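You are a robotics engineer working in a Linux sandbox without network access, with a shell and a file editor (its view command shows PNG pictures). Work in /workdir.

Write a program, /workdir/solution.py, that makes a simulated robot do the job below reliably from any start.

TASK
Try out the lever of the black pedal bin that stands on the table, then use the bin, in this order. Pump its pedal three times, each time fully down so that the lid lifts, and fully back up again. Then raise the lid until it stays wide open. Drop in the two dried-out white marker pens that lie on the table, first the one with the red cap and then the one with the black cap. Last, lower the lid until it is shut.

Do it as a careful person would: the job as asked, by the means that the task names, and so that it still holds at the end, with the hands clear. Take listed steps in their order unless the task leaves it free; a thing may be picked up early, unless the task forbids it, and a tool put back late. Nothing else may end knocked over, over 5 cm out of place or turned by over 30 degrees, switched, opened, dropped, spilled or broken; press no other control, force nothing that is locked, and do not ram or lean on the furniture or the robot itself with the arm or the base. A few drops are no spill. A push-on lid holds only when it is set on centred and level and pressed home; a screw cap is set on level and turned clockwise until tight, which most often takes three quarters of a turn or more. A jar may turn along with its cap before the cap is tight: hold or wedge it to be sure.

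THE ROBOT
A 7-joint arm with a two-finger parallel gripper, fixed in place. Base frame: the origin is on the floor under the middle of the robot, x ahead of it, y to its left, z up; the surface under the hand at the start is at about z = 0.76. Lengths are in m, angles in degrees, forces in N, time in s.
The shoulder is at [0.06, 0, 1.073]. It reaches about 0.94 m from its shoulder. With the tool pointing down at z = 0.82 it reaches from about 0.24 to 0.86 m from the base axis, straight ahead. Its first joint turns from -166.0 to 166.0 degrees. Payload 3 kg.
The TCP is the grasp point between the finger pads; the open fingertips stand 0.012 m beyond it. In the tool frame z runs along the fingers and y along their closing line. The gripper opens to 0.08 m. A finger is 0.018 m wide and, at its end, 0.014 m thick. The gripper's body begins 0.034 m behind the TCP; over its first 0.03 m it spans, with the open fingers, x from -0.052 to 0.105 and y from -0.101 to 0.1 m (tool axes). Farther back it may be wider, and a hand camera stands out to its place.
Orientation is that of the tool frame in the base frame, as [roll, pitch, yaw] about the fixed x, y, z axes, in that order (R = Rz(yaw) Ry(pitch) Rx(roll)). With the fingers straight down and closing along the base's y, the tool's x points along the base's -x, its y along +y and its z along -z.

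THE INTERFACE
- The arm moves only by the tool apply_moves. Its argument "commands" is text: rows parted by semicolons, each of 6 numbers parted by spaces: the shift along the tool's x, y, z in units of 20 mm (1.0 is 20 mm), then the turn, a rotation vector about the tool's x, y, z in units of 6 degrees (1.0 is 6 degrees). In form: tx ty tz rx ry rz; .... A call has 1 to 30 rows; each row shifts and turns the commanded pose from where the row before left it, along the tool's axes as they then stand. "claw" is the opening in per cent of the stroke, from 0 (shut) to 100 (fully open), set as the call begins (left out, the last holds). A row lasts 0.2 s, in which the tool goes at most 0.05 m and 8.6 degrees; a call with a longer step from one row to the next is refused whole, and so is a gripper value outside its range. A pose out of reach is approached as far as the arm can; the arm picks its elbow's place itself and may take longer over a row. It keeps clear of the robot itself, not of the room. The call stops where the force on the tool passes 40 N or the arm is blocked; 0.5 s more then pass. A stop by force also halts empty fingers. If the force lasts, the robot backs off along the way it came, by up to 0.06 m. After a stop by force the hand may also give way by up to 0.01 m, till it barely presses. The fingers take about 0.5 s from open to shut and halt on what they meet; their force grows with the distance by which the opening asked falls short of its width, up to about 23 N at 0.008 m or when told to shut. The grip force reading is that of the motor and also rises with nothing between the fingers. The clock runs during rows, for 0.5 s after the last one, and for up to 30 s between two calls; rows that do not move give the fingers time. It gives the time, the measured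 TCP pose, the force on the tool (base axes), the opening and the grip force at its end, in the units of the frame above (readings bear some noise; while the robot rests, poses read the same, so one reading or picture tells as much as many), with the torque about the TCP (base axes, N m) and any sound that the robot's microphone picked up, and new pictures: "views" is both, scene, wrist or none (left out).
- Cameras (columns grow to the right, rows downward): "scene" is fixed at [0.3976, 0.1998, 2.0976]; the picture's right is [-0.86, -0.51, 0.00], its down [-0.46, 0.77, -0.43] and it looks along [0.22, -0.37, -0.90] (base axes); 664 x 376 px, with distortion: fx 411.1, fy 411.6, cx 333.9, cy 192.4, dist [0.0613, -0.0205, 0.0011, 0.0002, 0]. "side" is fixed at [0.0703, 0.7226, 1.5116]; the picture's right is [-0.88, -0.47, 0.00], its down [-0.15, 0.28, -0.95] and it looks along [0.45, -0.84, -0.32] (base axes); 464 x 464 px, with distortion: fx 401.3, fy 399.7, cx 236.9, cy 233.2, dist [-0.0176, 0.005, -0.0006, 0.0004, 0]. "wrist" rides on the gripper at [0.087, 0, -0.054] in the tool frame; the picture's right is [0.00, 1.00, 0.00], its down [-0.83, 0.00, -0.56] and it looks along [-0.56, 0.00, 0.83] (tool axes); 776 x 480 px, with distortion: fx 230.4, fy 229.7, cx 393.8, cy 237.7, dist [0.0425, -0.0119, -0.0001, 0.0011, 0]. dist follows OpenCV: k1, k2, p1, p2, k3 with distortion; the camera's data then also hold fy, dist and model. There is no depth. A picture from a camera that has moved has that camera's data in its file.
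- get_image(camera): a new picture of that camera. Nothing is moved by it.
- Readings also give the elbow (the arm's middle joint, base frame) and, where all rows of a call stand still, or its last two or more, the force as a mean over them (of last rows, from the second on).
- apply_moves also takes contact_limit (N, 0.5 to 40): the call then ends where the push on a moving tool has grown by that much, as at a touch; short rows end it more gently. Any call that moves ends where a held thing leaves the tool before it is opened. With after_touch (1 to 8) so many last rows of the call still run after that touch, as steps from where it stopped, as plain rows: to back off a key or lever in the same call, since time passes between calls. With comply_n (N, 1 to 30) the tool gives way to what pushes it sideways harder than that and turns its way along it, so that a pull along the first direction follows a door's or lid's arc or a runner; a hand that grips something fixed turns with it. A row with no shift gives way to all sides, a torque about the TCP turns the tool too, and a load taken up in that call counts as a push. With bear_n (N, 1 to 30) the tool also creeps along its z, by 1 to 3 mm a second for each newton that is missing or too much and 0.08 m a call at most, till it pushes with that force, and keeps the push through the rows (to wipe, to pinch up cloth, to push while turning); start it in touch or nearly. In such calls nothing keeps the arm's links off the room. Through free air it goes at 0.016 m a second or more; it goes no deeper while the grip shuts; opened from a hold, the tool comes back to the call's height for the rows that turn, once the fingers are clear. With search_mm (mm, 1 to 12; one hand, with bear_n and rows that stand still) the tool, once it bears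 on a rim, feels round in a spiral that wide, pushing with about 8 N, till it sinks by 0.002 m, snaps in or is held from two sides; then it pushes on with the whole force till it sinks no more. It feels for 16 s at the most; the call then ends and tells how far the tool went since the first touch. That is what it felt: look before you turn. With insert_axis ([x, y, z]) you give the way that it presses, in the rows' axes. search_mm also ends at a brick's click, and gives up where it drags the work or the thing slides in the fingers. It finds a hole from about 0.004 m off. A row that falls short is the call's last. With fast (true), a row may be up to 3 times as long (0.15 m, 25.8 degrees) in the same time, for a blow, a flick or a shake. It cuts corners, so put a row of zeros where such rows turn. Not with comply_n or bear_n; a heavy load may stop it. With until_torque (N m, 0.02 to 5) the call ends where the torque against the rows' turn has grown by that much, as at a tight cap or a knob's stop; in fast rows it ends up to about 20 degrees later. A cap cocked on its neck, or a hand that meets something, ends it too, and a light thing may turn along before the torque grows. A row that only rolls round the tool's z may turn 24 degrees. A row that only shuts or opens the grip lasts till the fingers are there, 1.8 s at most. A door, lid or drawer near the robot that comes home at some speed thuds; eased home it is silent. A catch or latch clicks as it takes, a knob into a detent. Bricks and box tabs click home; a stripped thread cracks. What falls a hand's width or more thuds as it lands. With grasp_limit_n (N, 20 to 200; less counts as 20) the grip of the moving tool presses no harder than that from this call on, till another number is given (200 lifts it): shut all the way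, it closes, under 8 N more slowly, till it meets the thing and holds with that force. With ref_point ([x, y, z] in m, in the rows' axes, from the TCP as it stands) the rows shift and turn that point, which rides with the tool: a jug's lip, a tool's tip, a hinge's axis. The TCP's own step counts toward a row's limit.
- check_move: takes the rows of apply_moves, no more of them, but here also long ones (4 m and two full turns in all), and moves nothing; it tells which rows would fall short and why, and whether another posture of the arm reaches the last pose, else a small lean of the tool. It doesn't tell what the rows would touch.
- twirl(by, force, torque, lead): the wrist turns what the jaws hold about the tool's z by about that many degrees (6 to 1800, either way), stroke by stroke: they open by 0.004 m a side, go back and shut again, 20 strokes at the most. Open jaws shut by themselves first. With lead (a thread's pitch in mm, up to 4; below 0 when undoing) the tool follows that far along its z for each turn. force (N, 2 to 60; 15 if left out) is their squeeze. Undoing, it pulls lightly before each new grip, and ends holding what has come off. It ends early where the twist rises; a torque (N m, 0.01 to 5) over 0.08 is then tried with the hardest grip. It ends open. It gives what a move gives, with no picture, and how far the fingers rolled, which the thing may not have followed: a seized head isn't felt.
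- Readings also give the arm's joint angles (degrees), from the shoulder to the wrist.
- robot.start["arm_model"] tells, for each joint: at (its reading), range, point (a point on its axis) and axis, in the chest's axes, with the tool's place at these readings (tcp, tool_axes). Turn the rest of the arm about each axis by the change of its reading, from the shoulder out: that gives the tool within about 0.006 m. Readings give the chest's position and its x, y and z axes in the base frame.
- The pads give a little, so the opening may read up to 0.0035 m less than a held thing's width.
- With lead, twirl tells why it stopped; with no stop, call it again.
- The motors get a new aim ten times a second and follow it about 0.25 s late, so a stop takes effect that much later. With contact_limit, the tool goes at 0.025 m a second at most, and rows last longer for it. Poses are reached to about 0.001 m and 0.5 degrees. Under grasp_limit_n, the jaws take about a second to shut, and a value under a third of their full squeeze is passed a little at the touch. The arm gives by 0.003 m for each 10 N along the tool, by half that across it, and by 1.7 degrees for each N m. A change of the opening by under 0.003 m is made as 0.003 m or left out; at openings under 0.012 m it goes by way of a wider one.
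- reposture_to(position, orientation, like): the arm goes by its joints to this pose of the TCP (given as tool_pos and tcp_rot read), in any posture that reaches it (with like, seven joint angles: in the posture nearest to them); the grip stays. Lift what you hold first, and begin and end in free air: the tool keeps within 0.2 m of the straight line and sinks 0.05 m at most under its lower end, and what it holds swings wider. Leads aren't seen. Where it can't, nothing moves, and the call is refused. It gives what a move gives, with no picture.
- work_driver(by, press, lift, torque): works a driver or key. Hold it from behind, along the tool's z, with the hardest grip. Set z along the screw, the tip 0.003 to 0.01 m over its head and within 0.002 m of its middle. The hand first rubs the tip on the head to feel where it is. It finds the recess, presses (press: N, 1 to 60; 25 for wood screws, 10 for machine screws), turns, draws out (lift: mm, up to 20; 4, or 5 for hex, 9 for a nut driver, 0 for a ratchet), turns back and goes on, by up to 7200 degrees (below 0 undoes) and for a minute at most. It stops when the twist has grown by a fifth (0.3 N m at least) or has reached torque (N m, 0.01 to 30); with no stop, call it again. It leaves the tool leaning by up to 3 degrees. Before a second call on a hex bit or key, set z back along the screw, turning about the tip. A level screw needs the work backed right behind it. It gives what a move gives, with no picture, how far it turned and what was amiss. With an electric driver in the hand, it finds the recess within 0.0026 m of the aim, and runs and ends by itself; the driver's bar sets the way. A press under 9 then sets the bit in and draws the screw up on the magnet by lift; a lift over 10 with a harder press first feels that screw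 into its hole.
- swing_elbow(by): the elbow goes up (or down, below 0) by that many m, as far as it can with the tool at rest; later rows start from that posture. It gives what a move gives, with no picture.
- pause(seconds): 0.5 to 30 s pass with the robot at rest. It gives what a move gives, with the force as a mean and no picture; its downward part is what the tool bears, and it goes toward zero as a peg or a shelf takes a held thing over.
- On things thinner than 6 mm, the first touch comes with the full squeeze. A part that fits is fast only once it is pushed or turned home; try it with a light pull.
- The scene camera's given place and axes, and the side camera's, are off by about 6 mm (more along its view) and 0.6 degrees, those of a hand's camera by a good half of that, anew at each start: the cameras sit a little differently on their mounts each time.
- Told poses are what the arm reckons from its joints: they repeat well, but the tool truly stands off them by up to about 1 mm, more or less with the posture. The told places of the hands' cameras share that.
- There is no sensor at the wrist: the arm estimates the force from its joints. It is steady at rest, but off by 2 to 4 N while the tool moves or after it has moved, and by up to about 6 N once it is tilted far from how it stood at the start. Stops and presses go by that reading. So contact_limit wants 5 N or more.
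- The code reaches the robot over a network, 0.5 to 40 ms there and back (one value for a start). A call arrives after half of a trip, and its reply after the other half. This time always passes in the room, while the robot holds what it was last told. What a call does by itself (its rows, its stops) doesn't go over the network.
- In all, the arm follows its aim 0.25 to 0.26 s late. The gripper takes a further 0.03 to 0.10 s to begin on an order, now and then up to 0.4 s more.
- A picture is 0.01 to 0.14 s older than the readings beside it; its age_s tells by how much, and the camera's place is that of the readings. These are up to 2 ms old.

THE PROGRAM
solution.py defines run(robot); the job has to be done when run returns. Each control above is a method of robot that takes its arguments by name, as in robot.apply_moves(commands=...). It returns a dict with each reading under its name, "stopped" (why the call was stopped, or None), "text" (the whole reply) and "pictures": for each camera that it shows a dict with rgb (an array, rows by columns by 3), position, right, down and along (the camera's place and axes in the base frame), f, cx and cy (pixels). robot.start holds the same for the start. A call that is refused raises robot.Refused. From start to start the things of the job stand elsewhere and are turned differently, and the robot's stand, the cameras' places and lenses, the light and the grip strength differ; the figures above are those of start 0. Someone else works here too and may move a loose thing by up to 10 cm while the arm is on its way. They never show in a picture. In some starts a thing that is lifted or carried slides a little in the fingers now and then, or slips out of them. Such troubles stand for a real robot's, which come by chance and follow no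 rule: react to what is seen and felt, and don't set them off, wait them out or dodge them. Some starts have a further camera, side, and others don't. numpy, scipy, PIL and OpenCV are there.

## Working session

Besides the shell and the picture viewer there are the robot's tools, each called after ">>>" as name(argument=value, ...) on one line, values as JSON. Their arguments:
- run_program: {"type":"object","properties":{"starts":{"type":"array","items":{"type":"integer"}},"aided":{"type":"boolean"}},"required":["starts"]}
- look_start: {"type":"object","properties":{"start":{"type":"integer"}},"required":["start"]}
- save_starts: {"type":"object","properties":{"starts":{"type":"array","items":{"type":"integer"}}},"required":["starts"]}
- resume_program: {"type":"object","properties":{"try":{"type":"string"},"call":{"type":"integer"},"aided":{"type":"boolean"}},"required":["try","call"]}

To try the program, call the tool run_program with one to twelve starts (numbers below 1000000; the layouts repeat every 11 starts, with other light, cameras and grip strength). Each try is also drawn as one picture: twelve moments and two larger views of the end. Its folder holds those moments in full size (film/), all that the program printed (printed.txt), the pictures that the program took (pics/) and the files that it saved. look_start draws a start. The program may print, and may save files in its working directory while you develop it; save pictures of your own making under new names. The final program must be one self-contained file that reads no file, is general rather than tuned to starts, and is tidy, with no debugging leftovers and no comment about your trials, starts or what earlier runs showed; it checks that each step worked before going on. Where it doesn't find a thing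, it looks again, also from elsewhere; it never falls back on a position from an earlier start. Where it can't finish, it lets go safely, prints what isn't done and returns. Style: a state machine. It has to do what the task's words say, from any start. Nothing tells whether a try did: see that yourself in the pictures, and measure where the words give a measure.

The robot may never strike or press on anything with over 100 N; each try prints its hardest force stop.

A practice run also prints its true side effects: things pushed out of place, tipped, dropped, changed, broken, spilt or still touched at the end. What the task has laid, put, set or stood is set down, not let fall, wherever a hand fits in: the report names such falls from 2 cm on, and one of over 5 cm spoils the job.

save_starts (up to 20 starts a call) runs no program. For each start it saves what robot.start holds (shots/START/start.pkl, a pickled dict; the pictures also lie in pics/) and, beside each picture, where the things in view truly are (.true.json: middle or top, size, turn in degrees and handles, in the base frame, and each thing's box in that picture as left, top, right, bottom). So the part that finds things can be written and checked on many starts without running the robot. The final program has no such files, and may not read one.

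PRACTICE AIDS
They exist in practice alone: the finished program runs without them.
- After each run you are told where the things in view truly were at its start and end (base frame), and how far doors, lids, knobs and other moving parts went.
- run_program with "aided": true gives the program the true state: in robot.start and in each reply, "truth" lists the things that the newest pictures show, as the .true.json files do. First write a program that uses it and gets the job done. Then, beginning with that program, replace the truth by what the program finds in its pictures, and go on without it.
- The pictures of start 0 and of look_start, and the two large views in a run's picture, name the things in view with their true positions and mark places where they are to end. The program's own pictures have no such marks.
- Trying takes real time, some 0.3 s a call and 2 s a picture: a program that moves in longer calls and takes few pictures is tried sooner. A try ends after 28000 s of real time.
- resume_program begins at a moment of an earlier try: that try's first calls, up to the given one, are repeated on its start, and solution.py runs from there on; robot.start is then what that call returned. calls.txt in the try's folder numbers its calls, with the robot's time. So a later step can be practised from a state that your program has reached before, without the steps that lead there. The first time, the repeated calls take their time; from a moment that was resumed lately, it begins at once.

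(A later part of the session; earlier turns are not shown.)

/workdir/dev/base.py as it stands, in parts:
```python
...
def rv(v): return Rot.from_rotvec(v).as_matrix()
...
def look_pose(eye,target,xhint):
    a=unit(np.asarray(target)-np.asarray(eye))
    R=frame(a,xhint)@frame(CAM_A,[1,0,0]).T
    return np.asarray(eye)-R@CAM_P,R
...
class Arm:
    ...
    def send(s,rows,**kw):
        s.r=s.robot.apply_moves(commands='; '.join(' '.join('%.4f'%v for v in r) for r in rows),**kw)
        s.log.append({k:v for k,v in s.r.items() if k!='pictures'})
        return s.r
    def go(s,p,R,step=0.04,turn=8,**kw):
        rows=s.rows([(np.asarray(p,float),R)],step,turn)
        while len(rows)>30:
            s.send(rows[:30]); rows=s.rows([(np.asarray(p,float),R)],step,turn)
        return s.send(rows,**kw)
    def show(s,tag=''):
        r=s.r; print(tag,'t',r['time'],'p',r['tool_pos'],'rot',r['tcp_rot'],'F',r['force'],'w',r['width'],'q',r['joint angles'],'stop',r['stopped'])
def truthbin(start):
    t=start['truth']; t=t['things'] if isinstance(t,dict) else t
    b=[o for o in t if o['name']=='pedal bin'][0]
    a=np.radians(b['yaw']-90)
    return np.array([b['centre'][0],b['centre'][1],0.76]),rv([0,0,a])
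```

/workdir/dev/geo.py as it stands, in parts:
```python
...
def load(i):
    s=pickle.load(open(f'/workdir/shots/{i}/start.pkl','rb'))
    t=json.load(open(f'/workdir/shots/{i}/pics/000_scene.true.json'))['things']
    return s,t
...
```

View /workdir/view/a.png

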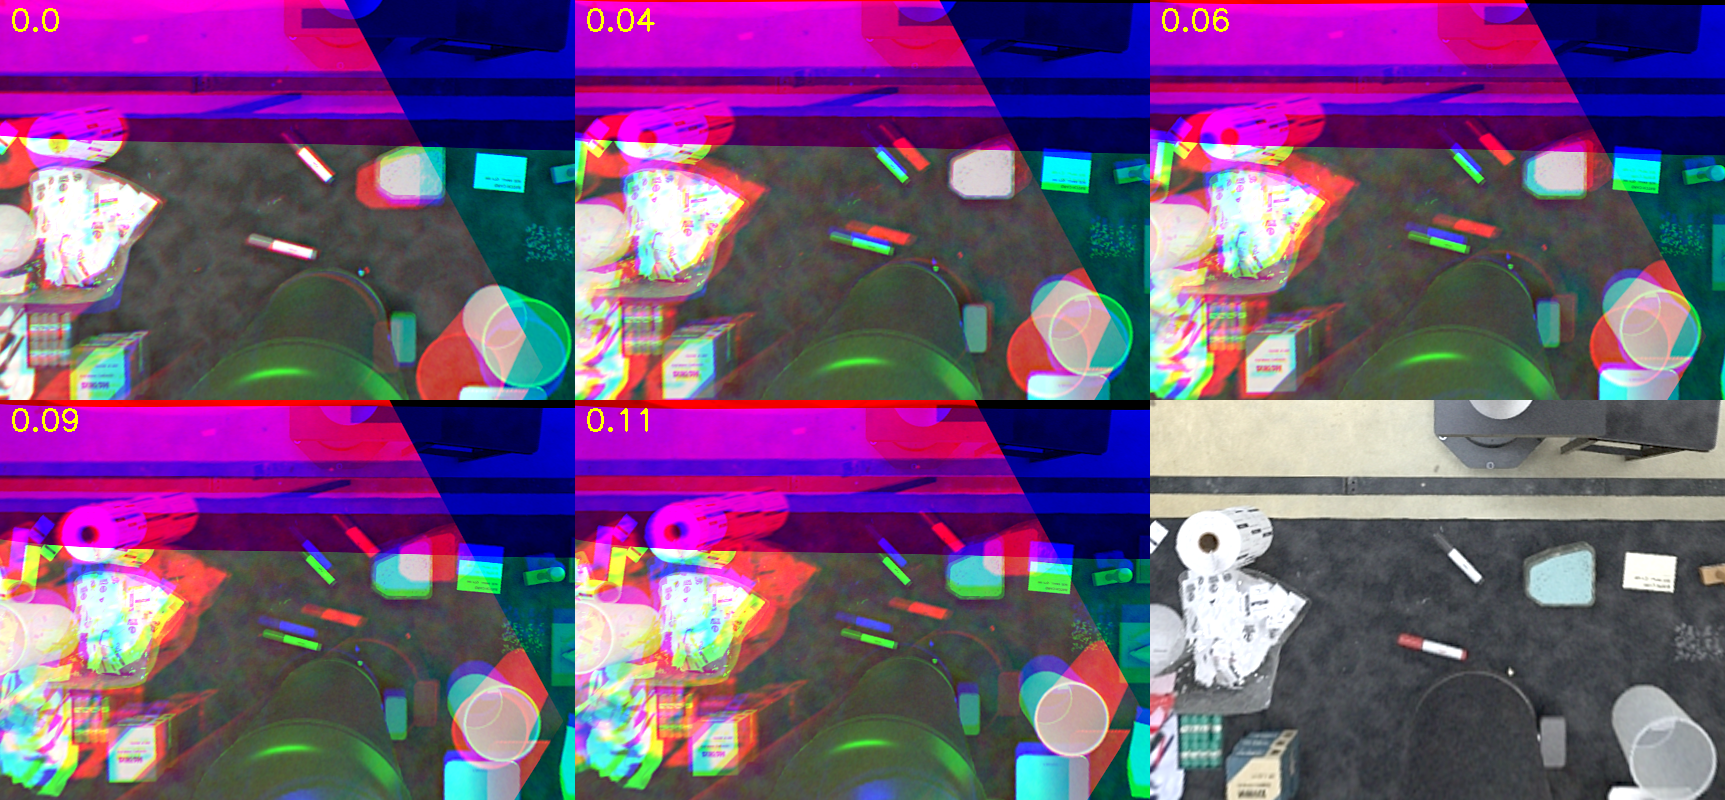

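```bash
cd /workdir/dev; cat > kin.py <<'EOF'
import numpy as np
from scipy.spatial.transform import Rotation
def unit(v):
    v=np.asarray(v,float); return v/np.linalg.norm(v,axis=-1,keepdims=True)
def turn(v): return Rotation.from_rotvec(v).as_matrix()
def turn_of(R): return Rotation.from_matrix(R).as_rotvec()
def frame(z,x):
    z=unit(z); x=np.asarray(x,float); x=unit(x-z*np.sum(x*z,-1,keepdims=True)); return np.stack([x,np.cross(z,x),z],-1)
def box_points(x,y,z,step=0.012):
    ax=[np.linspace(a,b,max(2,int(np.ceil((b-a)/step))+1)) for a,b in (x,y,z)]
    g=np.stack(np.meshgrid(*ax,indexing='ij'),-1)
    m=np.ones(g.shape[:3],bool); m[1:-1,1:-1,1:-1]=False
    return g[m]
def ring_points(r,zs):
    a=np.linspace(0,2*np.pi,16,endpoint=False)
    return np.array([[r*np.cos(t),r*np.sin(t),z] for z in zs for t in a])
HAND=np.vstack([box_points((-0.021,0.021),(-0.103,0.103),(-0.075,-0.034),0.021),
  box_points((-0.024,0.024),(-0.1,0.1),(-0.12,-0.09),0.03),
  box_points((-0.052,-0.03),(-0.021,0.021),(-0.083,-0.044),0.021),
  box_points((-0.0125,0.0125),(-0.0125,0.0125),(-0.027,-0.002),0.03)@turn([0,-0.597,0]).T+[0.087,0,-0.054],
  np.linspace([0.035,0,-0.093],[0.08,0,-0.075],4),
  box_points((-0.018,0.018),(-0.095,-0.06),(-0.15,-0.115),0.04),
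  ring_points(0.046,(-0.112,-0.14,-0.17))])
def finger_points(w):
    f=np.vstack([box_points((-0.009,0.009),(0,0.014),(-0.006,0.012),0.02),box_points((-0.0105,0.0105),(0.012,0.026),(-0.034,-0.02),0.03)])+[0,w/2,0]
    return np.vstack([f,f*[1,-1,1]])
class Chain:
    def __init__(s,start):
        m=start['arm_model']; s.at=np.radians(m['at']); s.low,s.high=np.radians(m['range']).T
        s.low[3]=np.radians(28)
        C=np.array(start['chest axes']).T; o=np.array(start['chest position'])
        s.point=np.array(m['point'])@C.T+o; s.axis=unit(np.array(m['axis'])@C.T)
        s.tcp=C@np.array(m['tcp'])+o; s.R0=C@np.array(m['tool_axes']).T
    def forward(s,q):
        n=len(q); R=np.tile(np.eye(3),(n,1,1)); t=np.zeros((n,3)); pts=[]; axs=[]
        for i in range(7):
            pts.append(R@s.point[i]+t); axs.append(R@s.axis[i])
            R=R@turn((q[:,i:i+1]-s.at[i])*s.axis[i]); t=pts[-1]-R@s.point[i]
        return R@s.tcp+t,R@s.R0,np.stack(pts,1),np.stack(axs,1)
    def solve(s,p,R,q,n=30):
        for k in range(n):
            pp,RR,pts,axs=s.forward(q)
            e=np.hstack([p-pp,0.3*turn_of(R@RR.transpose(0,2,1))])
            if np.abs(e).max()<3e-4: break
            Jt=np.concatenate([np.cross(axs,pp[:,None]-pts),0.3*axs],2)
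            dq=(Jt@np.linalg.solve(Jt.transpose(0,2,1)@Jt+4e-4*np.eye(6),e[...,None]))[...,0]
            q=np.clip(q+dq*np.minimum(1,0.3/(np.abs(dq).max(1,keepdims=True)+1e-9)),s.low,s.high)
        return q,np.linalg.norm(e,axis=1)
    def spheres(s,q):
        p,R,P,A=s.forward(q); z=R[:,:,2]; E=P[:,3]; W=P[:,4]; f=A[:,4]; l=A[:,5]
        c=[(E+0.06*A[:,3],0.062),(E-0.06*A[:,3],0.062),(W-0.3*f,0.062),(W-0.23*f,0.06),(W-0.16*f+0.06*l,0.045),(W-0.08*f+0.085*l,0.042),(W+0.08*l,0.052),(W+0.01*l,0.056),(p-0.2*z,0.05),(p-0.245*z,0.05),((W+p-0.207*z)/2,0.05)]
        return np.stack([a for a,_ in c],1),np.array([r for _,r in c])
def cyl(P,c,r,h):
    a=np.hypot(P[...,0]-c[0],P[...,1]-c[1])-r; b=P[...,2]-h
    return np.where((a>0)&(b>0),np.hypot(a,b),np.maximum(a,b))
def boxd(P,lo,hi):
    d=np.maximum(np.array(lo)-P,P-np.array(hi)); return np.linalg.norm(np.maximum(d,0),axis=-1)+np.minimum(d.max(-1),0)
EOF
cat > opt1.py <<'EOF'
from kin import *; from geo import *; from base import truthbin
import sys
for i,tub in ((1,(0.295,0.06)),(0,(0.343,0.012)),(7,(0.343,-0.03))):
    s,t=load(i); s['truth']=t; c,B=truthbin(s); K=Chain(s)
    def gap(P): return np.minimum.reduce([cyl(P,(0,0),0.126,0.385),cyl(P,tub,0.075,0.11),P[...,2],boxd(P,(0.12,-0.038,0.345),(0.147,0.038,0.36)),boxd(P,(tub[0]-0.085,tub[1]-0.33,0),(tub[0]+0.085,tub[1]-0.1,0.025))])
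    rng=np.random.default_rng(0)
    for w in (0,0.08):
      N=40000
      lean=rng.uniform(0,75,N); az=rng.uniform(-90,130,N); yaw=rng.uniform(-180,180,N); cy=rng.uniform(-0.025,0.025,N); 
      a=np.radians(az); R=turn(np.stack([-np.sin(a),np.cos(a),0*a],-1)*np.radians(lean)[:,None])@turn(np.outer(np.radians(yaw),[0,0,1]))@np.diag([1,-1,-1.])
      F=finger_points(w); side=np.where(R[:,2,1]<0,1,-1)
      # lowest point of the lower finger
      off=np.stack([0.009*-np.clip(R[:,2,0]*4,-1,1),side*(w/2+(0.007 if w else 0))+(0.007 if w else 0.014)*-np.clip(R[:,2,1]*4,-1,1),np.full(N,0.012)],-1)
      tip=np.stack([np.full(N,0.162),cy,np.full(N,0.018)],-1)
      p=tip-(R@off[...,None])[...,0]
      g=np.zeros(N); pts=np.vstack([HAND,F[F[:,2]<-0.01]])
      for k in range(0,N,2000): g[k:k+2000]=gap(p[k:k+2000,None]+pts@R[k:k+2000].transpose(0,2,1)).min(1)
      b=np.argsort(-g)[:600]
      pw=p[b]@B.T+c; Rw=B@R[b]
      q0=np.tile(np.radians([np.degrees(np.arctan2(c[1],c[0]))+10,30,0,90,0,70,0]),(len(b),1)); q0[:,6]=(q0[:,0]-np.arctan2(-Rw[:,1,0],-Rw[:,0,0])+np.radians(225))%(2*np.pi)-np.radians(225)
      q,e=K.solve(pw,Rw,q0,60); S,r=K.spheres(q); ga=(gap((S-c)@B)-r).min(1)
      tot=np.where(e<0.002,np.minimum(g[b],ga),-1)
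      print('start',i,'w',w)
      for j in np.argsort(-tot)[:10]:
          k=b[j]; print('  lean %.0f az %.0f camdir %.0f cy %.3f hand %.3f arm %.3f'%(lean[k],az[k],yaw[k],cy[k],g[k],ga[j]),np.degrees(q[j]).round())
EOF
python3 opt1.py
```

```text
start 1 w 0
  lean 21 az -13 camdir -7 cy -0.011 hand -0.001 arm 0.038 [ 18.  76.  -6.  37. -13.  79. 117.]
  lean 21 az -16 camdir -9 cy -0.003 hand -0.003 arm 0.041 [ 20.  72.  -9.  43. -10.  77. 119.]
  lean 19 az 3 camdir -1 cy -0.024 hand -0.003 arm 0.030 [ 18.  72.  -6.  45. -13.  68. 112.]
  lean 24 az 10 camdir -8 cy -0.015 hand -0.004 arm 0.035 [ 28.  70. -22.  53.  -4.  63. 119.]
  lean 19 az -16 camdir -6 cy -0.011 hand -0.004 arm 0.031 [ 18.  73.  -5.  41. -11.  76. 115.]
  lean 24 az 41 camdir -2 cy -0.024 hand -0.005 arm 0.022 [ 26.  62. -18.  69. -11.  41. 119.]
  lean 18 az -14 camdir -5 cy -0.012 hand -0.005 arm 0.029 [ 18.  72.  -5.  43. -11.  75. 114.]
  lean 28 az 5 camdir -3 cy -0.020 hand -0.005 arm 0.034 [ 21.  75.  -9.  40. -19.  73. 119.]
  lean 21 az 27 camdir -7 cy -0.012 hand -0.005 arm 0.035 [ 27.  63. -19.  66.  -5.  50. 119.]
  lean 18 az -1 camdir -5 cy -0.012 hand -0.005 arm 0.028 [ 18.  67.  -6.  52. -13.  66. 117.]
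start 1 w 0.08
  lean 27 az 51 camdir 10 cy -0.025 hand 0.007 arm 0.021 [ 21.  67. -11.  57. -19.  42. 110.]
  lean 29 az 31 camdir 5 cy -0.013 hand 0.007 arm 0.023 [ 22.  73. -11.  44. -21.  58. 114.]
  lean 22 az 29 camdir 8 cy -0.011 hand 0.007 arm 0.031 [ 19.  75.  -8.  41. -15.  61. 106.]
  lean 29 az 32 camdir 0 cy -0.022 hand 0.006 arm 0.024 [ 20.  77. -11.  38. -20.  60. 117.]
  lean 20 az 30 camdir 8 cy -0.012 hand 0.006 arm 0.027 [ 18.  75.  -8.  40. -14.  61. 105.]
  lean 18 az 53 camdir 11 cy -0.024 hand 0.005 arm 0.010 [ 17.  71.  -6.  47. -11.  51. 101.]
  lean 27 az 31 camdir -3 cy -0.015 hand 0.005 arm 0.029 [ 22.  73. -15.  45. -15.  58. 119.]
  lean 24 az 50 camdir 8 cy -0.016 hand 0.004 arm 0.021 [ 20.  66.  -9.  58. -16.  44. 109.]
  lean 27 az 29 camdir -4 cy -0.015 hand 0.003 arm 0.029 [ 22.  75. -15.  41. -13.  60. 119.]
  lean 33 az 49 camdir 2 cy -0.025 hand 0.003 arm 0.009 [ 29.  67. -24.  62. -12.  38. 119.]
start 0 w 0
  lean 37 az 54 camdir 31 cy 0.014 hand 0.007 arm 0.051 [ 37.  48. -30. 104. -39.  13. 116.]
  lean 45 az 65 camdir 28 cy 0.021 hand 0.007 arm 0.069 [ 55.  59. -49. 112. -22.  -7. 119.]
  lean 35 az 43 camdir 28 cy 0.018 hand 0.006 arm 0.051 [ 34.  47. -24. 102. -38.  23. 115.]
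  lean 34 az 45 camdir 32 cy 0.005 hand 0.006 arm 0.051 [ 32.  48. -23. 100. -35.  22. 108.]
  lean 37 az 31 camdir 29 cy 0.016 hand 0.006 arm 0.036 [ 33.  48. -22.  98. -39.  34. 113.]
  lean 36 az -5 camdir 34 cy 0.014 hand 0.006 arm 0.039 [ 25.  54. -12.  80. -26.  64.  88.]
  lean 37 az -5 camdir 39 cy -0.000 hand 0.006 arm 0.037 [ 25.  57. -12.  73. -26.  67.  82.]
  lean 30 az 39 camdir 27 cy 0.020 hand 0.005 arm 0.057 [ 29.  46. -19. 101. -33.  27. 108.]
  lean 34 az 38 camdir 32 cy 0.015 hand 0.005 arm 0.047 [ 33.  47. -22. 100. -37.  27. 109.]
  lean 32 az -11 camdir 33 cy 0.024 hand 0.005 arm 0.047 [ 23.  52. -10.  82. -23.  64.  86.]
start 0 w 0.08
  lean 34 az 3 camdir 15 cy 0.016 hand 0.016 arm 0.047 [ 28.  44. -13.  98. -31.  52. 114.]
  lean 37 az -20 camdir 21 cy 0.024 hand 0.012 arm 0.052 [ 24.  49.  -9.  85. -24.  72.  98.]
  lean 35 az 15 camdir -165 cy -0.023 hand 0.012 arm 0.013 [ 23.  67. -13.  59. -26.  60. -73.]
  lean 34 az -2 camdir 15 cy 0.008 hand 0.011 arm 0.048 [ 26.  46. -12.  94. -29.  56. 111.]
  lean 47 az -14 camdir 40 cy -0.010 hand 0.011 arm 0.038 [ 26.  60. -12.  67. -28.  83.  79.]
  lean 31 az 9 camdir -10 cy -0.008 hand 0.011 arm 0.023 [ 35.  67. -33.  65.  -1.  57. 119.]
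  lean 41 az -7 camdir 22 cy -0.004 hand 0.011 arm 0.040 [ 28.  51. -13.  83. -29.  68. 102.]
  lean 36 az 17 camdir 18 cy 0.008 hand 0.011 arm 0.044 [ 30.  44. -17. 102. -37.  43. 118.]
  lean 47 az 27 camdir -30 cy 0.012 hand 0.010 arm 0.038 [  32.   51.  -20.   88.  -47.   46. -186.]
  lean 34 az 20 camdir 22 cy 0.015 hand 0.010 arm 0.053 [ 31.  42. -18. 105. -37.  39. 116.]
start 7 w 0
  lean 38 az 50 camdir 16 cy 0.018 hand 0.011 arm 0.075 [-18.  57. -25.  87. -31.  20. 119.]
  lean 39 az 54 camdir 11 cy 0.023 hand 0.010 arm 0.083 [-11.  58. -33.  92. -20.  13. 119.]
  lean 33 az 41 camdir 16 cy 0.022 hand 0.010 arm 0.070 [-22.  56. -19.  83. -29.  30. 112.]
  lean 32 az 41 camdir 11 cy 0.022 hand 0.009 arm 0.072 [-23.  56. -17.  82. -27.  31. 114.]
  lean 34 az 44 camdir 20 cy 0.020 hand 0.009 arm 0.072 [-22.  56. -19.  84. -29.  27. 109.]
  lean 33 az -8 camdir 19 cy 0.023 hand 0.008 arm 0.044 [-27.  67. -11.  54. -22.  73.  93.]
  lean 39 az 50 camdir 24 cy -0.003 hand 0.008 arm 0.061 [-20.  60. -24.  80. -32.  22. 111.]
  lean 35 az 36 camdir 22 cy -0.001 hand 0.008 arm 0.050 [-23.  61. -18.  74. -29.  37. 105.]
  lean 30 az 28 camdir 20 cy 0.021 hand 0.008 arm 0.063 [-25.  57. -15.  78. -25.  41. 102.]
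  lean 29 az 20 camdir 16 cy 0.014 hand 0.008 arm 0.056 [-26.  60. -13.  71. -24.  49. 102.]
start 7 w 0.08
  lean 32 az -1 camdir 6 cy 0.019 hand 0.018 arm 0.057 [-24.  55. -12.  77. -25.  59. 112.]
  lean 36 az -17 camdir 4 cy 0.010 hand 0.018 arm 0.047 [-26.  65. -10.  57. -22.  79. 107.]
  lean 62 az 36 camdir -127 cy 0.022 hand 0.017 arm 0.085 [  1.  60. -43.  96. -56.  30. -68.]
  lean 32 az -5 camdir 5 cy 0.017 hand 0.016 arm 0.057 [-25.  57. -11.  74. -24.  62. 111.]
  lean 36 az -13 camdir 9 cy 0.017 hand 0.015 arm 0.049 [-25.  61. -11.  65. -23.  73. 105.]
  lean 34 az 4 camdir 5 cy -0.002 hand 0.015 arm 0.046 [-24.  59. -13.  72. -27.  58. 114.]
  lean 35 az -8 camdir 9 cy -0.003 hand 0.015 arm 0.047 [-26.  64. -11.  61. -23.  71. 105.]
  lean 37 az -19 camdir 11 cy 0.021 hand 0.015 arm 0.049 [-26.  64. -10.  59. -22.  80. 101.]
  lean 61 az 35 camdir -123 cy 0.023 hand 0.014 arm 0.081 [  0.  59. -42.  96. -55.  31. -75.]
  lean 60 az 35 camdir -122 cy 0.021 hand 0.014 arm 0.080 [ -0.  59. -42.  95. -54.  31. -77.]
```

```bash
cd /workdir/dev; cat > ex3.py <<'EOF'
def st(r):
    t=r['truth']; t=t['things'] if isinstance(t,dict) else t
    return {o['name']:o.get('now',o['centre']) for o in t if 'pedal' in o['name']}
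def run(robot):
    A=Arm(robot); c,B=truthbin(robot.start); W=lambda *v: c+B@np.array(v,float)
    lean,az,yaw,cy=30,10,15,0.016
    a=np.radians(az); Rb=rv(np.array([-np.sin(a),np.cos(a),0])*np.radians(lean))@rv([0,0,np.radians(yaw)])@np.diag([1,-1,-1.])
    off=np.array([0.009,0.047,0.012]); p=np.array([0.165,cy,0.044])-Rb@off
    print(p,Rb)
    R=B@Rb
    A.go(W(0.2,0.25,0.4),R); A.show('hub')
    A.go(W(*p)+B@[0.03,0.05,0.15],R); A.show('pre')
    A.go(W(*p)+[0,0,0.01],R,views='both'); A.show('pre')
    robot.get_image(camera='side')
    for k in range(14):
        r=A.send([np.r_[R.T@[0,0,-0.003]/0.02,0,0,0]]+[np.zeros(6)]*2,views='scene'); A.show(k); print('    ',st(r),r['wrist_torque'],r['text'].split('chest axes')[1][60:])
        if r['stopped'] or r['force'][2]>32: break
    robot.get_image(camera='side'); robot.get_image(camera='wrist')
    for k in range(10):
        r=A.send([np.r_[R.T@[0,0,0.005]/0.02,0,0,0]]+[np.zeros(6)]*2,views='scene'); A.show(k); print('    ',st(r),r['text'].split('chest axes')[1][60:])
    r=robot.pause(seconds=2); r=robot.get_image(camera='scene'); print(st(r), r.keys())
    pickle.dump(A.log,open('log.pkl','wb'))
EOF
cat base.py ex3.py > ../solution.py
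```

```text
(no output)
```

>>> run_program(starts=[0], aided=true)

```text
start 0: the program ran to its end; ended at 36 s after 32 calls; force stops 0; side effects: none; picture: runs/004_start0/film.png
truly, at the start (base frame, m): pedal middle [0.754, 0.1, 0.799], turned to -0.0 degrees (shut 0.0, open 6.0); pedal bin lid middle [0.754, -0.049, 1.123], turned to -0.0 degrees (shut 0.0, open 94.0); marker pen middle [0.588, -0.134, 0.769], turned -104.0 degrees; pedal bin middle [0.754, -0.05, 0.932], turned 180.0 degrees; marker pen middle [0.411, -0.084, 0.769], turned -136.0 degrees
truly, at the end (base frame, m): pedal middle [0.754, 0.1, 0.799], turned to -0.0 degrees (shut 0.0, open 6.0); pedal bin lid middle [0.754, -0.049, 1.123], turned to -0.0 degrees (shut 0.0, open 94.0); marker pen middle [0.588, -0.134, 0.769], turned -104.0 degrees; pedal bin middle [0.754, -0.05, 0.932], turned 180.0 degrees; marker pen middle [0.411, -0.084, 0.769], turned -136.0 degrees; press stud middle [0.643, 0.022, 0.762], turned -90.0 degrees; spare tub middle [0.73, 0.29, 0.819], turned -90.0 degrees; concrete weight middle [0.436, 0.111, 0.786], turned -90.0 degrees; kitchen scale middle [0.97, 0.3, 0.769], turned 90.0 degrees; kitchen scale tare button middle [1.056, 0.355, 0.779], slid to -0.0 (shut 0.0, open 0.002)
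truly, parts that move: pedal turns from 0 (shut) to 6 (open) degrees: -0 at the start, -0 to 6 on the way, -0 at the end; pedal bin lid turns from 0 (shut) to 94 (open) degrees: -0 at the start, -0 to 63.1 on the way, -0 at the end; kitchen scale tare button slides from 0 (shut) to 2 (open) mm: -0 at the start, -0 to -0 on the way, -0 at the end
': 6.0, 'pedal bin lid': 63.1, 'pedal bin': [0.754, -0.05, 0.932]} [-0.07, 0.06, 0.09] 
0 t 23.1 p [0.6941, 0.1017, 0.7955] rot [-177.5, 29.8, 105.7] F [-1.0, 2.6, 2.6] w 0.0796 q [19.3, 41.8, -5.1, 101.0, -37.6, 46.7, 118.9] stop None
     {'pedal': 5.5, 'pedal bin lid': 58.3, 'pedal bin': [0.754, -0.05, 0.932]} 
1 t 24.3 p [0.6942, 0.1021, 0.8021] rot [-177.7, 29.8, 105.6] F [-0.6, 1.2, 3.7] w 0.0796 q [19.3, 41.0, -5.1, 101.4, -37.5, 46.9, 118.7] stop None
     {'pedal': 4.1, 'pedal bin lid': 42.8, 'pedal bin': [0.754, -0.05, 0.932]} 
2 t 25.4 p [0.694, 0.1022, 0.8081] rot [-178.0, 29.8, 105.4] F [0.5, 3.1, 6.2] w 0.0796 q [19.4, 40.1, -5.1, 101.8, -37.5, 47.1, 118.7] stop None
     {'pedal': 2.7, 'pedal bin lid': 28.0, 'pedal bin': [0.754, -0.05, 0.932]} 
3 t 26.6 p [0.6937, 0.1022, 0.814] rot [-178.1, 29.8, 105.4] F [1.1, 2.2, 7.0] w 0.08 q [19.4, 39.4, -5.1, 102.1, -37.4, 47.3, 118.5] stop None
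     {'pedal': 1.4, 'pedal bin lid': 14.8, 'pedal bin': [0.754, -0.05, 0.932]} 
4 t 27.7 p [0.6938, 0.1022, 0.8192] rot [-178.2, 29.8, 105.3] F [0.3, 1.3, 7.0] w 0.0796 q [19.4, 38.8, -5.1, 102.3, -37.2, 47.6, 118.2] stop None
     {'pedal': 0.2, 'pedal bin lid': 2.3, 'pedal bin': [0.754, -0.05, 0.932]} , 1.0]]
5 t 28.8 p [0.6937, 0.102, 0.8207] rot [-177.6, 29.7, 105.6] F [3.3, 2.1, 0.4] w 0.08 q [19.4, 38.7, -4.9, 102.1, -36.9, 48.3, 117.6] stop None
     {'pedal': 0.0, 'pedal bin lid': -0.0, 'pedal bin': [0.754, -0.05, 0.932]}  thud
6 t 30.0 p [0.6935, 0.1019, 0.8241] rot [-177.2, 29.8, 105.8] F [2.2, 1.3, -1.4] w 0.08 q [19.3, 38.4, -4.8, 102.0, -36.6, 49.0, 117.1] stop None
     {'pedal': -0.0, 'pedal bin lid': -0.0, 'pedal bin': [0.754, -0.05, 0.932]} 
7 t 31.1 p [0.6936, 0.1018, 0.8295] rot [-177.2, 29.8, 105.8] F [0.9, 1.8, -3.2] w 0.08 q [19.4, 37.8, -4.8, 102.2, -36.5, 49.4, 116.8] stop None
     {'pedal': -0.0, 'pedal bin lid': -0.0, 'pedal bin': [0.754, -0.05, 0.932]} 
8 t 32.3 p [0.6935, 0.1019, 0.8344] rot [-177.2, 29.8, 105.8] F [0.5, 1.9, -3.0] w 0.08 q [19.4, 37.3, -4.7, 102.3, -36.3, 49.7, 116.6] stop None
     {'pedal': -0.0, 'pedal bin lid': -0.0, 'pedal bin': [0.754, -0.05, 0.932]} 
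9 t 33.4 p [0.6935, 0.1016, 0.8392] rot [-177.2, 29.8, 105.8] F [1.5, 3.0, -2.1] w 0.08 q [19.3, 36.7, -4.7, 102.4, -36.2, 50.1, 116.3] stop None
     {'pedal': -0.0, 'pedal bin lid': -0.0, 'pedal bin': [0.754, -0.05, 0.932]} 
{'pedal': -0.0, 'pedal bin lid': -0.0, 'pedal bin': [0.754, -0.05, 0.932]} dict_keys(['stopped', 'text', 'taken', 'truth', 'pictures'])
```

```bash
cd /workdir; cat $(ls -d runs/* | tail -1)/printed.txt | cut -c1-260
```

```text
[0.15177442 0.06041491 0.06092334] [[ 0.83448867  0.24731978 -0.49240388]
 [ 0.23564313 -0.96795346 -0.08682409]
 [-0.49809735 -0.04357787 -0.8660254 ]]
hub t 2.8 p [0.5042, 0.1499, 1.1601] rot [-177.0, 30.2, 105.7] F [0.8, 1.6, 0.2] w 0.08 q [-24.5, -18.3, 48.7, 120.3, -16.3, 79.2, 101.0] stop None
pre t 4.5 p [0.6431, 0.1337, 0.9703] rot [-177.2, 29.6, 105.7] F [1.9, 3.4, -1.3] w 0.08 q [-0.7, 20.0, 23.2, 109.5, -41.2, 65.7, 118.9] stop None
pre t 5.8 p [0.6937, 0.1021, 0.8317] rot [-177.3, 29.7, 105.7] F [1.4, 3.1, -0.6] w 0.08 q [14.5, 37.5, 0.7, 101.8, -40.1, 51.1, 118.8] stop None
0 t 7.0 p [0.6939, 0.1018, 0.8286] rot [-177.4, 29.7, 105.7] F [1.2, 1.7, -1.9] w 0.08 q [14.5, 37.8, 0.6, 101.9, -40.3, 50.7, 119.0] stop None
     {'pedal': -0.0, 'pedal bin lid': -0.0, 'pedal bin': [0.754, -0.05, 0.932]} [-0.14, 0.25, 0.03] 
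1 t 8.2 p [0.6938, 0.1019, 0.8257] rot [-177.4, 29.7, 105.7] F [1.8, 0.9, 0.1] w 0.08 q [14.6, 38.2, 0.6, 101.8, -40.4, 50.5, 119.2] stop None
     {'pedal': -0.0, 'pedal bin lid': -0.0, 'pedal bin': [0.754, -0.05, 0.932]} [0.05, 0.37, 0.03] 
2 t 9.3 p [0.6938, 0.102, 0.8224] rot [-177.4, 29.7, 105.7] F [2.1, 1.8, 0.5] w 0.08 q [14.6, 38.6, 0.5, 101.7, -40.5, 50.2, 119.4] stop None
     {'pedal': -0.0, 'pedal bin lid': -0.0, 'pedal bin': [0.754, -0.05, 0.932]} [-0.02, 0.35, -0.02] 
3 t 10.5 p [0.6937, 0.1022, 0.8208] rot [-177.6, 29.7, 105.6] F [1.5, 2.0, 3.7] w 0.08 q [16.2, 38.7, -1.3, 101.8, -39.5, 49.4, 119.0] stop None
     {'pedal': 0.0, 'pedal bin lid': -0.0, 'pedal bin': [0.754, -0.05, 0.932]} [0.06, 0.21, 0.02] 
4 t 11.6 p [0.6939, 0.1023, 0.8203] rot [-178.1, 29.7, 105.3] F [-1.5, 0.8, 9.8] w 0.0792 q [16.3, 38.7, -1.5, 102.0, -39.7, 48.9, 119.5] stop None
     {'pedal': 0.0, 'pedal bin lid': -0.0, 'pedal bin': [0.754, -0.05, 0.932]} [0.11, 0.01, 0.01] , 1.0]]
5 t 12.8 p [0.694, 0.1022, 0.8197] rot [-178.6, 29.7, 105.0] F [-1.9, 0.5, 13.0] w 0.0792 q [16.3, 38.6, -1.6, 102.3, -39.9, 48.3, 119.9] stop None
     {'pedal': 0.0, 'pedal bin lid': 0.0, 'pedal bin': [0.754, -0.05, 0.932]} [0.09, -0.16, 0.01] , 1.0]]
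6 t 13.9 p [0.694, 0.1025, 0.8172] rot [-178.7, 29.7, 105.0] F [-2.2, 0.9, 12.9] w 0.0792 q [16.4, 38.9, -1.7, 102.2, -40.0, 48.0, 120.1] stop None
     {'pedal': 0.6, 'pedal bin lid': 6.3, 'pedal bin': [0.754, -0.05, 0.932]} [-0.02, -0.15, -0.01] , 1.0]]
7 t 15.0 p [0.6941, 0.1022, 0.8137] rot [-178.7, 29.7, 105.0] F [-2.7, 0.4, 12.7] w 0.0792 q [17.9, 39.3, -3.4, 102.2, -38.8, 47.4, 119.6] stop None
     {'pedal': 1.3, 'pedal bin lid': 14.1, 'pedal bin': [0.754, -0.05, 0.932]} [0.06, -0.22, 0.05] , 1.0]]
8 t 16.2 p [0.6941, 0.1023, 0.8104] rot [-178.6, 29.7, 105.0] F [-1.2, 1.0, 13.9] w 0.0792 q [17.9, 39.8, -3.5, 102.0, -38.9, 47.1, 119.8] stop None
     {'pedal': 2.1, 'pedal bin lid': 22.3, 'pedal bin': [0.754, -0.05, 0.932]} [0.08, -0.09, -0.05] , 1.0]]
9 t 17.3 p [0.6941, 0.1021, 0.8067] rot [-178.5, 29.7, 105.0] F [-0.7, 0.8, 10.6] w 0.0792 q [18.0, 40.2, -3.5, 101.9, -38.9, 47.0, 119.9] stop None
     {'pedal': 2.9, 'pedal bin lid': 30.6, 'pedal bin': [0.754, -0.05, 0.932]} [-0.1, -0.04, -0.09] , 1.0]]
10 t 18.5 p [0.694, 0.1022, 0.8038] rot [-178.5, 29.7, 105.1] F [-0.8, 0.5, 9.1] w 0.0792 q [18.0, 40.6, -3.6, 101.7, -39.0, 46.8, 120.0] stop None
     {'pedal': 3.6, 'pedal bin lid': 37.8, 'pedal bin': [0.754, -0.05, 0.932]} [-0.16, -0.02, -0.06] , 1.0]]
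11 t 19.6 p [0.6941, 0.102, 0.7995] rot [-178.3, 29.7, 105.2] F [0.4, 1.0, 9.5] w 0.0796 q [19.3, 41.1, -5.1, 101.6, -37.9, 46.1, 119.4] stop None
     {'pedal': 4.5, 'pedal bin lid': 47.6, 'pedal bin': [0.754, -0.05, 0.932]} [-0.08, 0.12, -0.02] , 1.0]]
heard: click
12 t 20.7 p [0.6941, 0.1017, 0.796] rot [-178.2, 29.7, 105.2] F [-0.9, 1.7, 8.9] w 0.0796 q [19.3, 41.5, -5.2, 101.4, -37.9, 46.0, 119.5] stop None
     {'pedal': 5.4, 'pedal bin lid': 56.2, 'pedal bin': [0.754, -0.05, 0.932]} [-0.02, -0.03, 0.05] 
13 t 21.9 p [0.6941, 0.1015, 0.7928] rot [-178.1, 29.7, 105.3] F [-0.2, 1.8, 7.4] w 0.0796 q [19.3, 41.9, -5.2, 101.3, -37.9, 45.9, 119.5] stop None
     {'pedal': 6.0, 'pedal bin lid': 63.1, 'pedal bin': [0.754, -0.05, 0.932]} [-0.07, 0.06, 0.09] 
0 t 23.1 p [0.6941, 0.1017, 0.7955] rot [-177.5, 29.8, 105.7] F [-1.0, 2.6, 2.6] w 0.0796 q [19.3, 41.8, -5.1, 101.0, -37.6, 46.7, 118.9] stop None
     {'pedal': 5.5, 'pedal bin lid': 58.3, 'pedal bin': [0.754, -0.05, 0.932]} 
1 t 24.3 p [0.6942, 0.1021, 0.8021] rot [-177.7, 29.8, 105.6] F [-0.6, 1.2, 3.7] w 0.0796 q [19.3, 41.0, -5.1, 101.4, -37.5, 46.9, 118.7] stop None
     {'pedal': 4.1, 'pedal bin lid': 42.8, 'pedal bin': [0.754, -0.05, 0.932]} 
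2 t 25.4 p [0.694, 0.1022, 0.8081] rot [-178.0, 29.8, 105.4] F [0.5, 3.1, 6.2] w 0.0796 q [19.4, 40.1, -5.1, 101.8, -37.5, 47.1, 118.7] stop None
     {'pedal': 2.7, 'pedal bin lid': 28.0, 'pedal bin': [0.754, -0.05, 0.932]} 
3 t 26.6 p [0.6937, 0.1022, 0.814] rot [-178.1, 29.8, 105.4] F [1.1, 2.2, 7.0] w 0.08 q [19.4, 39.4, -5.1, 102.1, -37.4, 47.3, 118.5] stop None
     {'pedal': 1.4, 'pedal bin lid': 14.8, 'pedal bin': [0.754, -0.05, 0.932]} 
4 t 27.7 p [0.6938, 0.1022, 0.8192] rot [-178.2, 29.8, 105.3] F [0.3, 1.3, 7.0] w 0.0796 q [19.4, 38.8, -5.1, 102.3, -37.2, 47.6, 118.2] stop None
     {'pedal': 0.2, 'pedal bin lid': 2.3, 'pedal bin': [0.754, -0.05, 0.932]} , 1.0]]
5 t 28.8 p [0.6937, 0.102, 0.8207] rot [-177.6, 29.7, 105.6] F [3.3, 2.1, 0.4] w 0.08 q [19.4, 38.7, -4.9, 102.1, -36.9, 48.3, 117.6] stop None
     {'pedal': 0.0, 'pedal bin lid': -0.0, 'pedal bin': [0.754, -0.05, 0.932]}  thud
6 t 30.0 p [0.6935, 0.1019, 0.8241] rot [-177.2, 29.8, 105.8] F [2.2, 1.3, -1.4] w 0.08 q [19.3, 38.4, -4.8, 102.0, -36.6, 49.0, 117.1] stop None
     {'pedal': -0.0, 'pedal bin lid': -0.0, 'pedal bin': [0.754, -0.05, 0.932]} 
7 t 31.1 p [0.6936, 0.1018, 0.8295] rot [-177.2, 29.8, 105.8] F [0.9, 1.8, -3.2] w 0.08 q [19.4, 37.8, -4.8, 102.2, -36.5, 49.4, 116.8] stop None
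     {'pedal': -0.0, 'pedal bin lid': -0.0, 'pedal bin': [0.754, -0.05, 0.932]} 
8 t 32.3 p [0.6935, 0.1019, 0.8344] rot [-177.2, 29.8, 105.8] F [0.5, 1.9, -3.0] w 0.08 q [19.4, 37.3, -4.7, 102.3, -36.3, 49.7, 116.6] stop None
     {'pedal': -0.0, 'pedal bin lid': -0.0, 'pedal bin': [0.754, -0.05, 0.932]} 
9 t 33.4 p [0.6935, 0.1016, 0.8392] rot [-177.2, 29.8, 105.8] F [1.5, 3.0, -2.1] w 0.08 q [19.3, 36.7, -4.7, 102.4, -36.2, 50.1, 116.3] stop None
     {'pedal': -0.0, 'pedal bin lid': -0.0, 'pedal bin': [0.754, -0.05, 0.932]} 
{'pedal': -0.0, 'pedal bin lid': -0.0, 'pedal bin': [0.754, -0.05, 0.932]} dict_keys(['stopped', 'text', 'taken', 'truth', 'pictures'])
```

```bash
cd /workdir/dev; cat > opt2.py <<'EOF'
from kin import *; from geo import *; from base import truthbin
H=np.array([-0.125,0,0.349])
def lidpose(th,phi,cs,back=0,pitch=0):
    L=turn([0,-np.radians(th),0]); f=np.radians(phi); pt=np.radians(pitch)
    z=-np.array([np.cos(f)*np.cos(pt),np.sin(f)*np.cos(pt),np.sin(pt)]); x=cs*np.array([np.sin(f),-np.cos(f),0])
    return H+L@(np.array([0.27,0.024,0.002])-back*z),L@frame(z,x)
if __name__=='__main__':
  rng=np.random.default_rng(0)
  for i in (1,7,8):
    s,t=load(i); s['truth']=t; c,B=truthbin(s); K=Chain(s)
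    for cs in (-1,1):
      for phi in (40,50,60,70):
        N=60; q=rng.uniform(K.low,K.high,(N,7)); q[:,0]=np.arctan2(c[1],c[0])+rng.normal(0,0.5,N); q[:,2]=rng.normal(0,0.6,N); q[:,1]=rng.uniform(-0.5,0.8,N); q[:,3]=1.6
        Q=[];E=[];G=[]
        for th in np.linspace(0,94,13):
            p,R=lidpose(th,phi,cs); q,e=K.solve(B@p+c,B@R,q,80 if th==0 else 20); Q.append(q);E.append(e)
            P=p+HAND@R.T; Lm=turn([0,-np.radians(th),0]); Pl=(P-H)@Lm
            gh=min(cyl(P,(0,0),0.126,0.35).min(),np.maximum(cyl(Pl,(0.125,0),0.126,0.035),-Pl[:,2]).min())
            S,r=K.spheres(q); S=(S-c)@B; G.append(np.minimum(gh,(cyl(S,(0,0),0.126,0.385)-r).min(1)))
        Q=np.array(Q);E=np.array(E).max(0);G=np.array(G).min(0)
        m=np.degrees(np.minimum(Q-K.low,K.high-Q).min((0,2))); step=np.degrees(np.abs(np.diff(Q,axis=0)).max((0,2)))
        sc=np.where(E<0.002,np.minimum(m,20)-step,-99); j=sc.argmax()
        print(i,cs,phi,'ok',(E<0.002).sum(),'margin %.0f step %.0f gap %.3f'%(m[j],step[j],G[j]),np.degrees(Q[0,j]).round(),np.degrees(Q[-1,j]).round())
EOF
python3 opt2.py
```

```text
1 -1 40 ok 33 margin 36 step 6 gap 0.043 [ -18.   43.   58.   98. -124.  101.   28.] [-62.  55. 106.  64. -68.  77.  14.]
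1 -1 50 ok 36 margin 35 step 6 gap 0.034 [ -25.   39.   60.  105. -129.   91.   30.] [-71.  57. 107.  77. -71.  62.  19.]
1 -1 60 ok 26 margin 31 step 7 gap 0.017 [ -30.   34.   60.  110. -133.   79.   34.] [-78.  53. 102.  86. -70.  44.  23.]
1 -1 70 ok 31 margin 25 step 9 gap -0.002 [ -33.   29.   58.  113. -139.   66.   39.] [-83.  41.  91.  92. -61.  21.  26.]
1 1 40 ok 24 margin 36 step 6 gap 0.043 [ -19.   44.   59.   98. -126.  102. -152.] [ -61.   57.  109.   64.  -72.   79. -165.]
1 1 50 ok 23 margin 39 step 9 gap 0.036 [ -18.   33.   50.  104. -123.   86. -147.] [ -76.   37.   89.   79.  -41.   48. -170.]
1 1 60 ok 14 margin 30 step 6 gap 0.024 [ -32.   36.   63.  110. -134.   80. -147.] [ -77.   57.  106.   85.  -75.   48. -155.]
1 1 70 ok 2 margin 28 step 15 gap 0.013 [ -28.   26.   51.  112. -136.   63. -139.] [ -83.   28.   83.   95.  -36.   12. -168.]
7 -1 40 ok 0 margin 0 step 16 gap 0.043 [ 160.  -99.   -5.   45. -103.  -33.  119.] [146. -48.  85.  46. -91. -33. 109.]
7 -1 50 ok 30 margin 30 step 10 gap 0.034 [ -67.   31.   43.  103. -126.   75.   35.] [-106.   41.   73.   58.  -33.   54.   -4.]
7 -1 60 ok 33 margin 23 step 6 gap 0.017 [ -86.   38.   63.  108. -141.   72.   33.] [-114.   61.  101.   68.  -70.   50.   10.]
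7 -1 70 ok 32 margin 20 step 12 gap -0.002 [ -80.   28.   50.  108. -144.   55.   44.] [-119.   46.   82.   78.  -47.   23.    6.]
7 1 40 ok 0 margin 0 step 20 gap 0.043 [   4.   35.  -42.   96.  -87.   55. -142.] [ -62.   41.  -13.   28.   28.   77. -200.]
7 1 50 ok 28 margin 28 step 7 gap 0.036 [ -76.   37.   56.  104. -131.   80. -148.] [-107.   54.   93.   56.  -58.   62. -177.]
7 1 60 ok 10 margin 23 step 6 gap 0.024 [ -87.   39.   64.  108. -141.   72. -148.] [-114.   62.  103.   68.  -72.   51. -170.]
7 1 70 ok 13 margin 20 step 20 gap 0.013 [ -65.   22.   31.  107. -141.   50. -130.] [-116.   34.   70.   80.  -20.   17. -189.]
8 -1 40 ok 36 margin 34 step 8 gap 0.043 [ -89.   36.   74.  120. -125.  101.   33.] [-120.   65.  120.   73.  -75.   84.   11.]
8 -1 50 ok 38 margin 23 step 8 gap 0.034 [-101.   41.   83.  126. -136.   94.   31.] [-121.   76.  127.   84.  -87.   78.   16.]
8 -1 60 ok 36 margin 42 step 9 gap 0.017 [  22.   12.  -55.  124. -122.   51.   57.] [ 37. -46. -77.  95. -48.  36.   8.]
8 -1 70 ok 28 margin 27 step 11 gap -0.002 [  23.    9.  -59.  126. -137.   45.   66.] [ 36. -49. -78.  99. -57.  23.  15.]
8 1 40 ok 17 margin 21 step 8 gap 0.043 [ -94.   51.   83.  121. -138.  111. -154.] [-110.   78.  136.   73.  -96.   97. -168.]
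8 1 50 ok 3 margin 23 step 8 gap 0.036 [-100.   40.   82.  126. -136.   94. -149.] [-122.   76.  126.   84.  -87.   78. -164.]
8 1 60 ok 6 margin 40 step 8 gap 0.024 [  27.   14.  -61.  124. -121.   49. -122.] [  39.  -51.  -75.   94.  -55.   39. -169.]
8 1 70 ok 14 margin 17 step 8 gap 0.013 [-114.   30.   85.  130. -147.   66. -140.] [-136.   71.  114.   97.  -85.   42. -157.]
```

```bash
cd /workdir/dev; cat > ex4.py <<'EOF'
H=np.array([-0.125,0,0.349])
def lidpose(th,back=0,phi=53,cs=-1):
    L=rv([0,-np.radians(th),0]); f=np.radians(phi)
    z=-np.array([np.cos(f),np.sin(f),0]); x=cs*np.array([np.sin(f),-np.cos(f),0])
    return H+L@(np.array([0.27,0.020,0.002])-back*z),L@frame(z,x)
def st(r):
    t=r['truth']; t=t['things'] if isinstance(t,dict) else t
    return {o['name']:o.get('now',o['centre']) for o in t if 'pedal' in o['name']},r['text'].split('heard')[1:]
def run(robot):
    A=Arm(robot); c,B=truthbin(robot.start); W=lambda *v: c+B@np.array(v,float)
    def P(th,back=0): p,R=lidpose(th,back); return W(*p),B@R
    p,R=P(0,0.1); p=p+[0,0,0.05]
    A.r=robot.reposture_to(position=list(p),orientation=list(Rot.from_matrix(R).as_euler('xyz',degrees=True)),like=[-10,15,45,110,-110,70,40]); A.show('rep'); print(A.r['text'])
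    A.go(*P(0,0.05),claw=45,views='both'); A.show('pre')
    A.go(*P(0),step=0.01,contact_limit=8,views='both'); A.show('in'); robot.get_image(camera='side')
    r=A.send([np.zeros(6)]*3,claw=16,views='both'); A.show('cage')
    for th in (3,6,12,20,28,36,44,52,60,68,74,80,84,88,91,94,96):
        r=A.go(*P(th),step=0.015,views='both'); A.show(th); print('    ',st(r))
    robot.get_image(camera='side')
    r=A.go(*P(94)); r=A.send([np.zeros(6)]*3,claw=60,views='both'); print(st(r))
    r=A.go(*P(94,0.08),views='both'); A.show('out'); print(st(r)); robot.get_image(camera='side')
    robot.pause(seconds=3)
    for e,t in (((0.06,0.14,0.55),(0,0,0.1)),((0.05,0.05,0.52),(0,0,0.1)),((0.15,0.35,0.5),(-0.05,0,0.4))):
        p,R=look_pose(W(*e),W(*t),B@np.array([0,1,-0.6])); A.go(W(0.1,0.2,0.6),R) if e[0]==0.06 else None
        r=A.go(p,R,views='both'); A.show('look'); print(st(r))
    A.go(W(0.0,0.2,0.65),P(94)[1])
    A.go(*P(94,0.08)); A.go(*P(94),step=0.01,contact_limit=8); A.show('in'); A.send([np.zeros(6)]*3,claw=16)
    for th in (91,88,85,82,78,72,64,56,48,40,32,24,16,8,4,2,0,-1):
        r=A.go(*P(th),step=0.015 if th>5 else 0.003,views='scene'); A.show(th); print('    ',st(r))
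    A.go(*P(0)); A.send([np.zeros(6)]*3,claw=60);r=A.go(*P(0,0.1),views='both'); print(st(r))
    pickle.dump(A.log,open('log.pkl','wb'))
EOF
cat base.py ex4.py > ../solution.py
```

```text
(no output)
```

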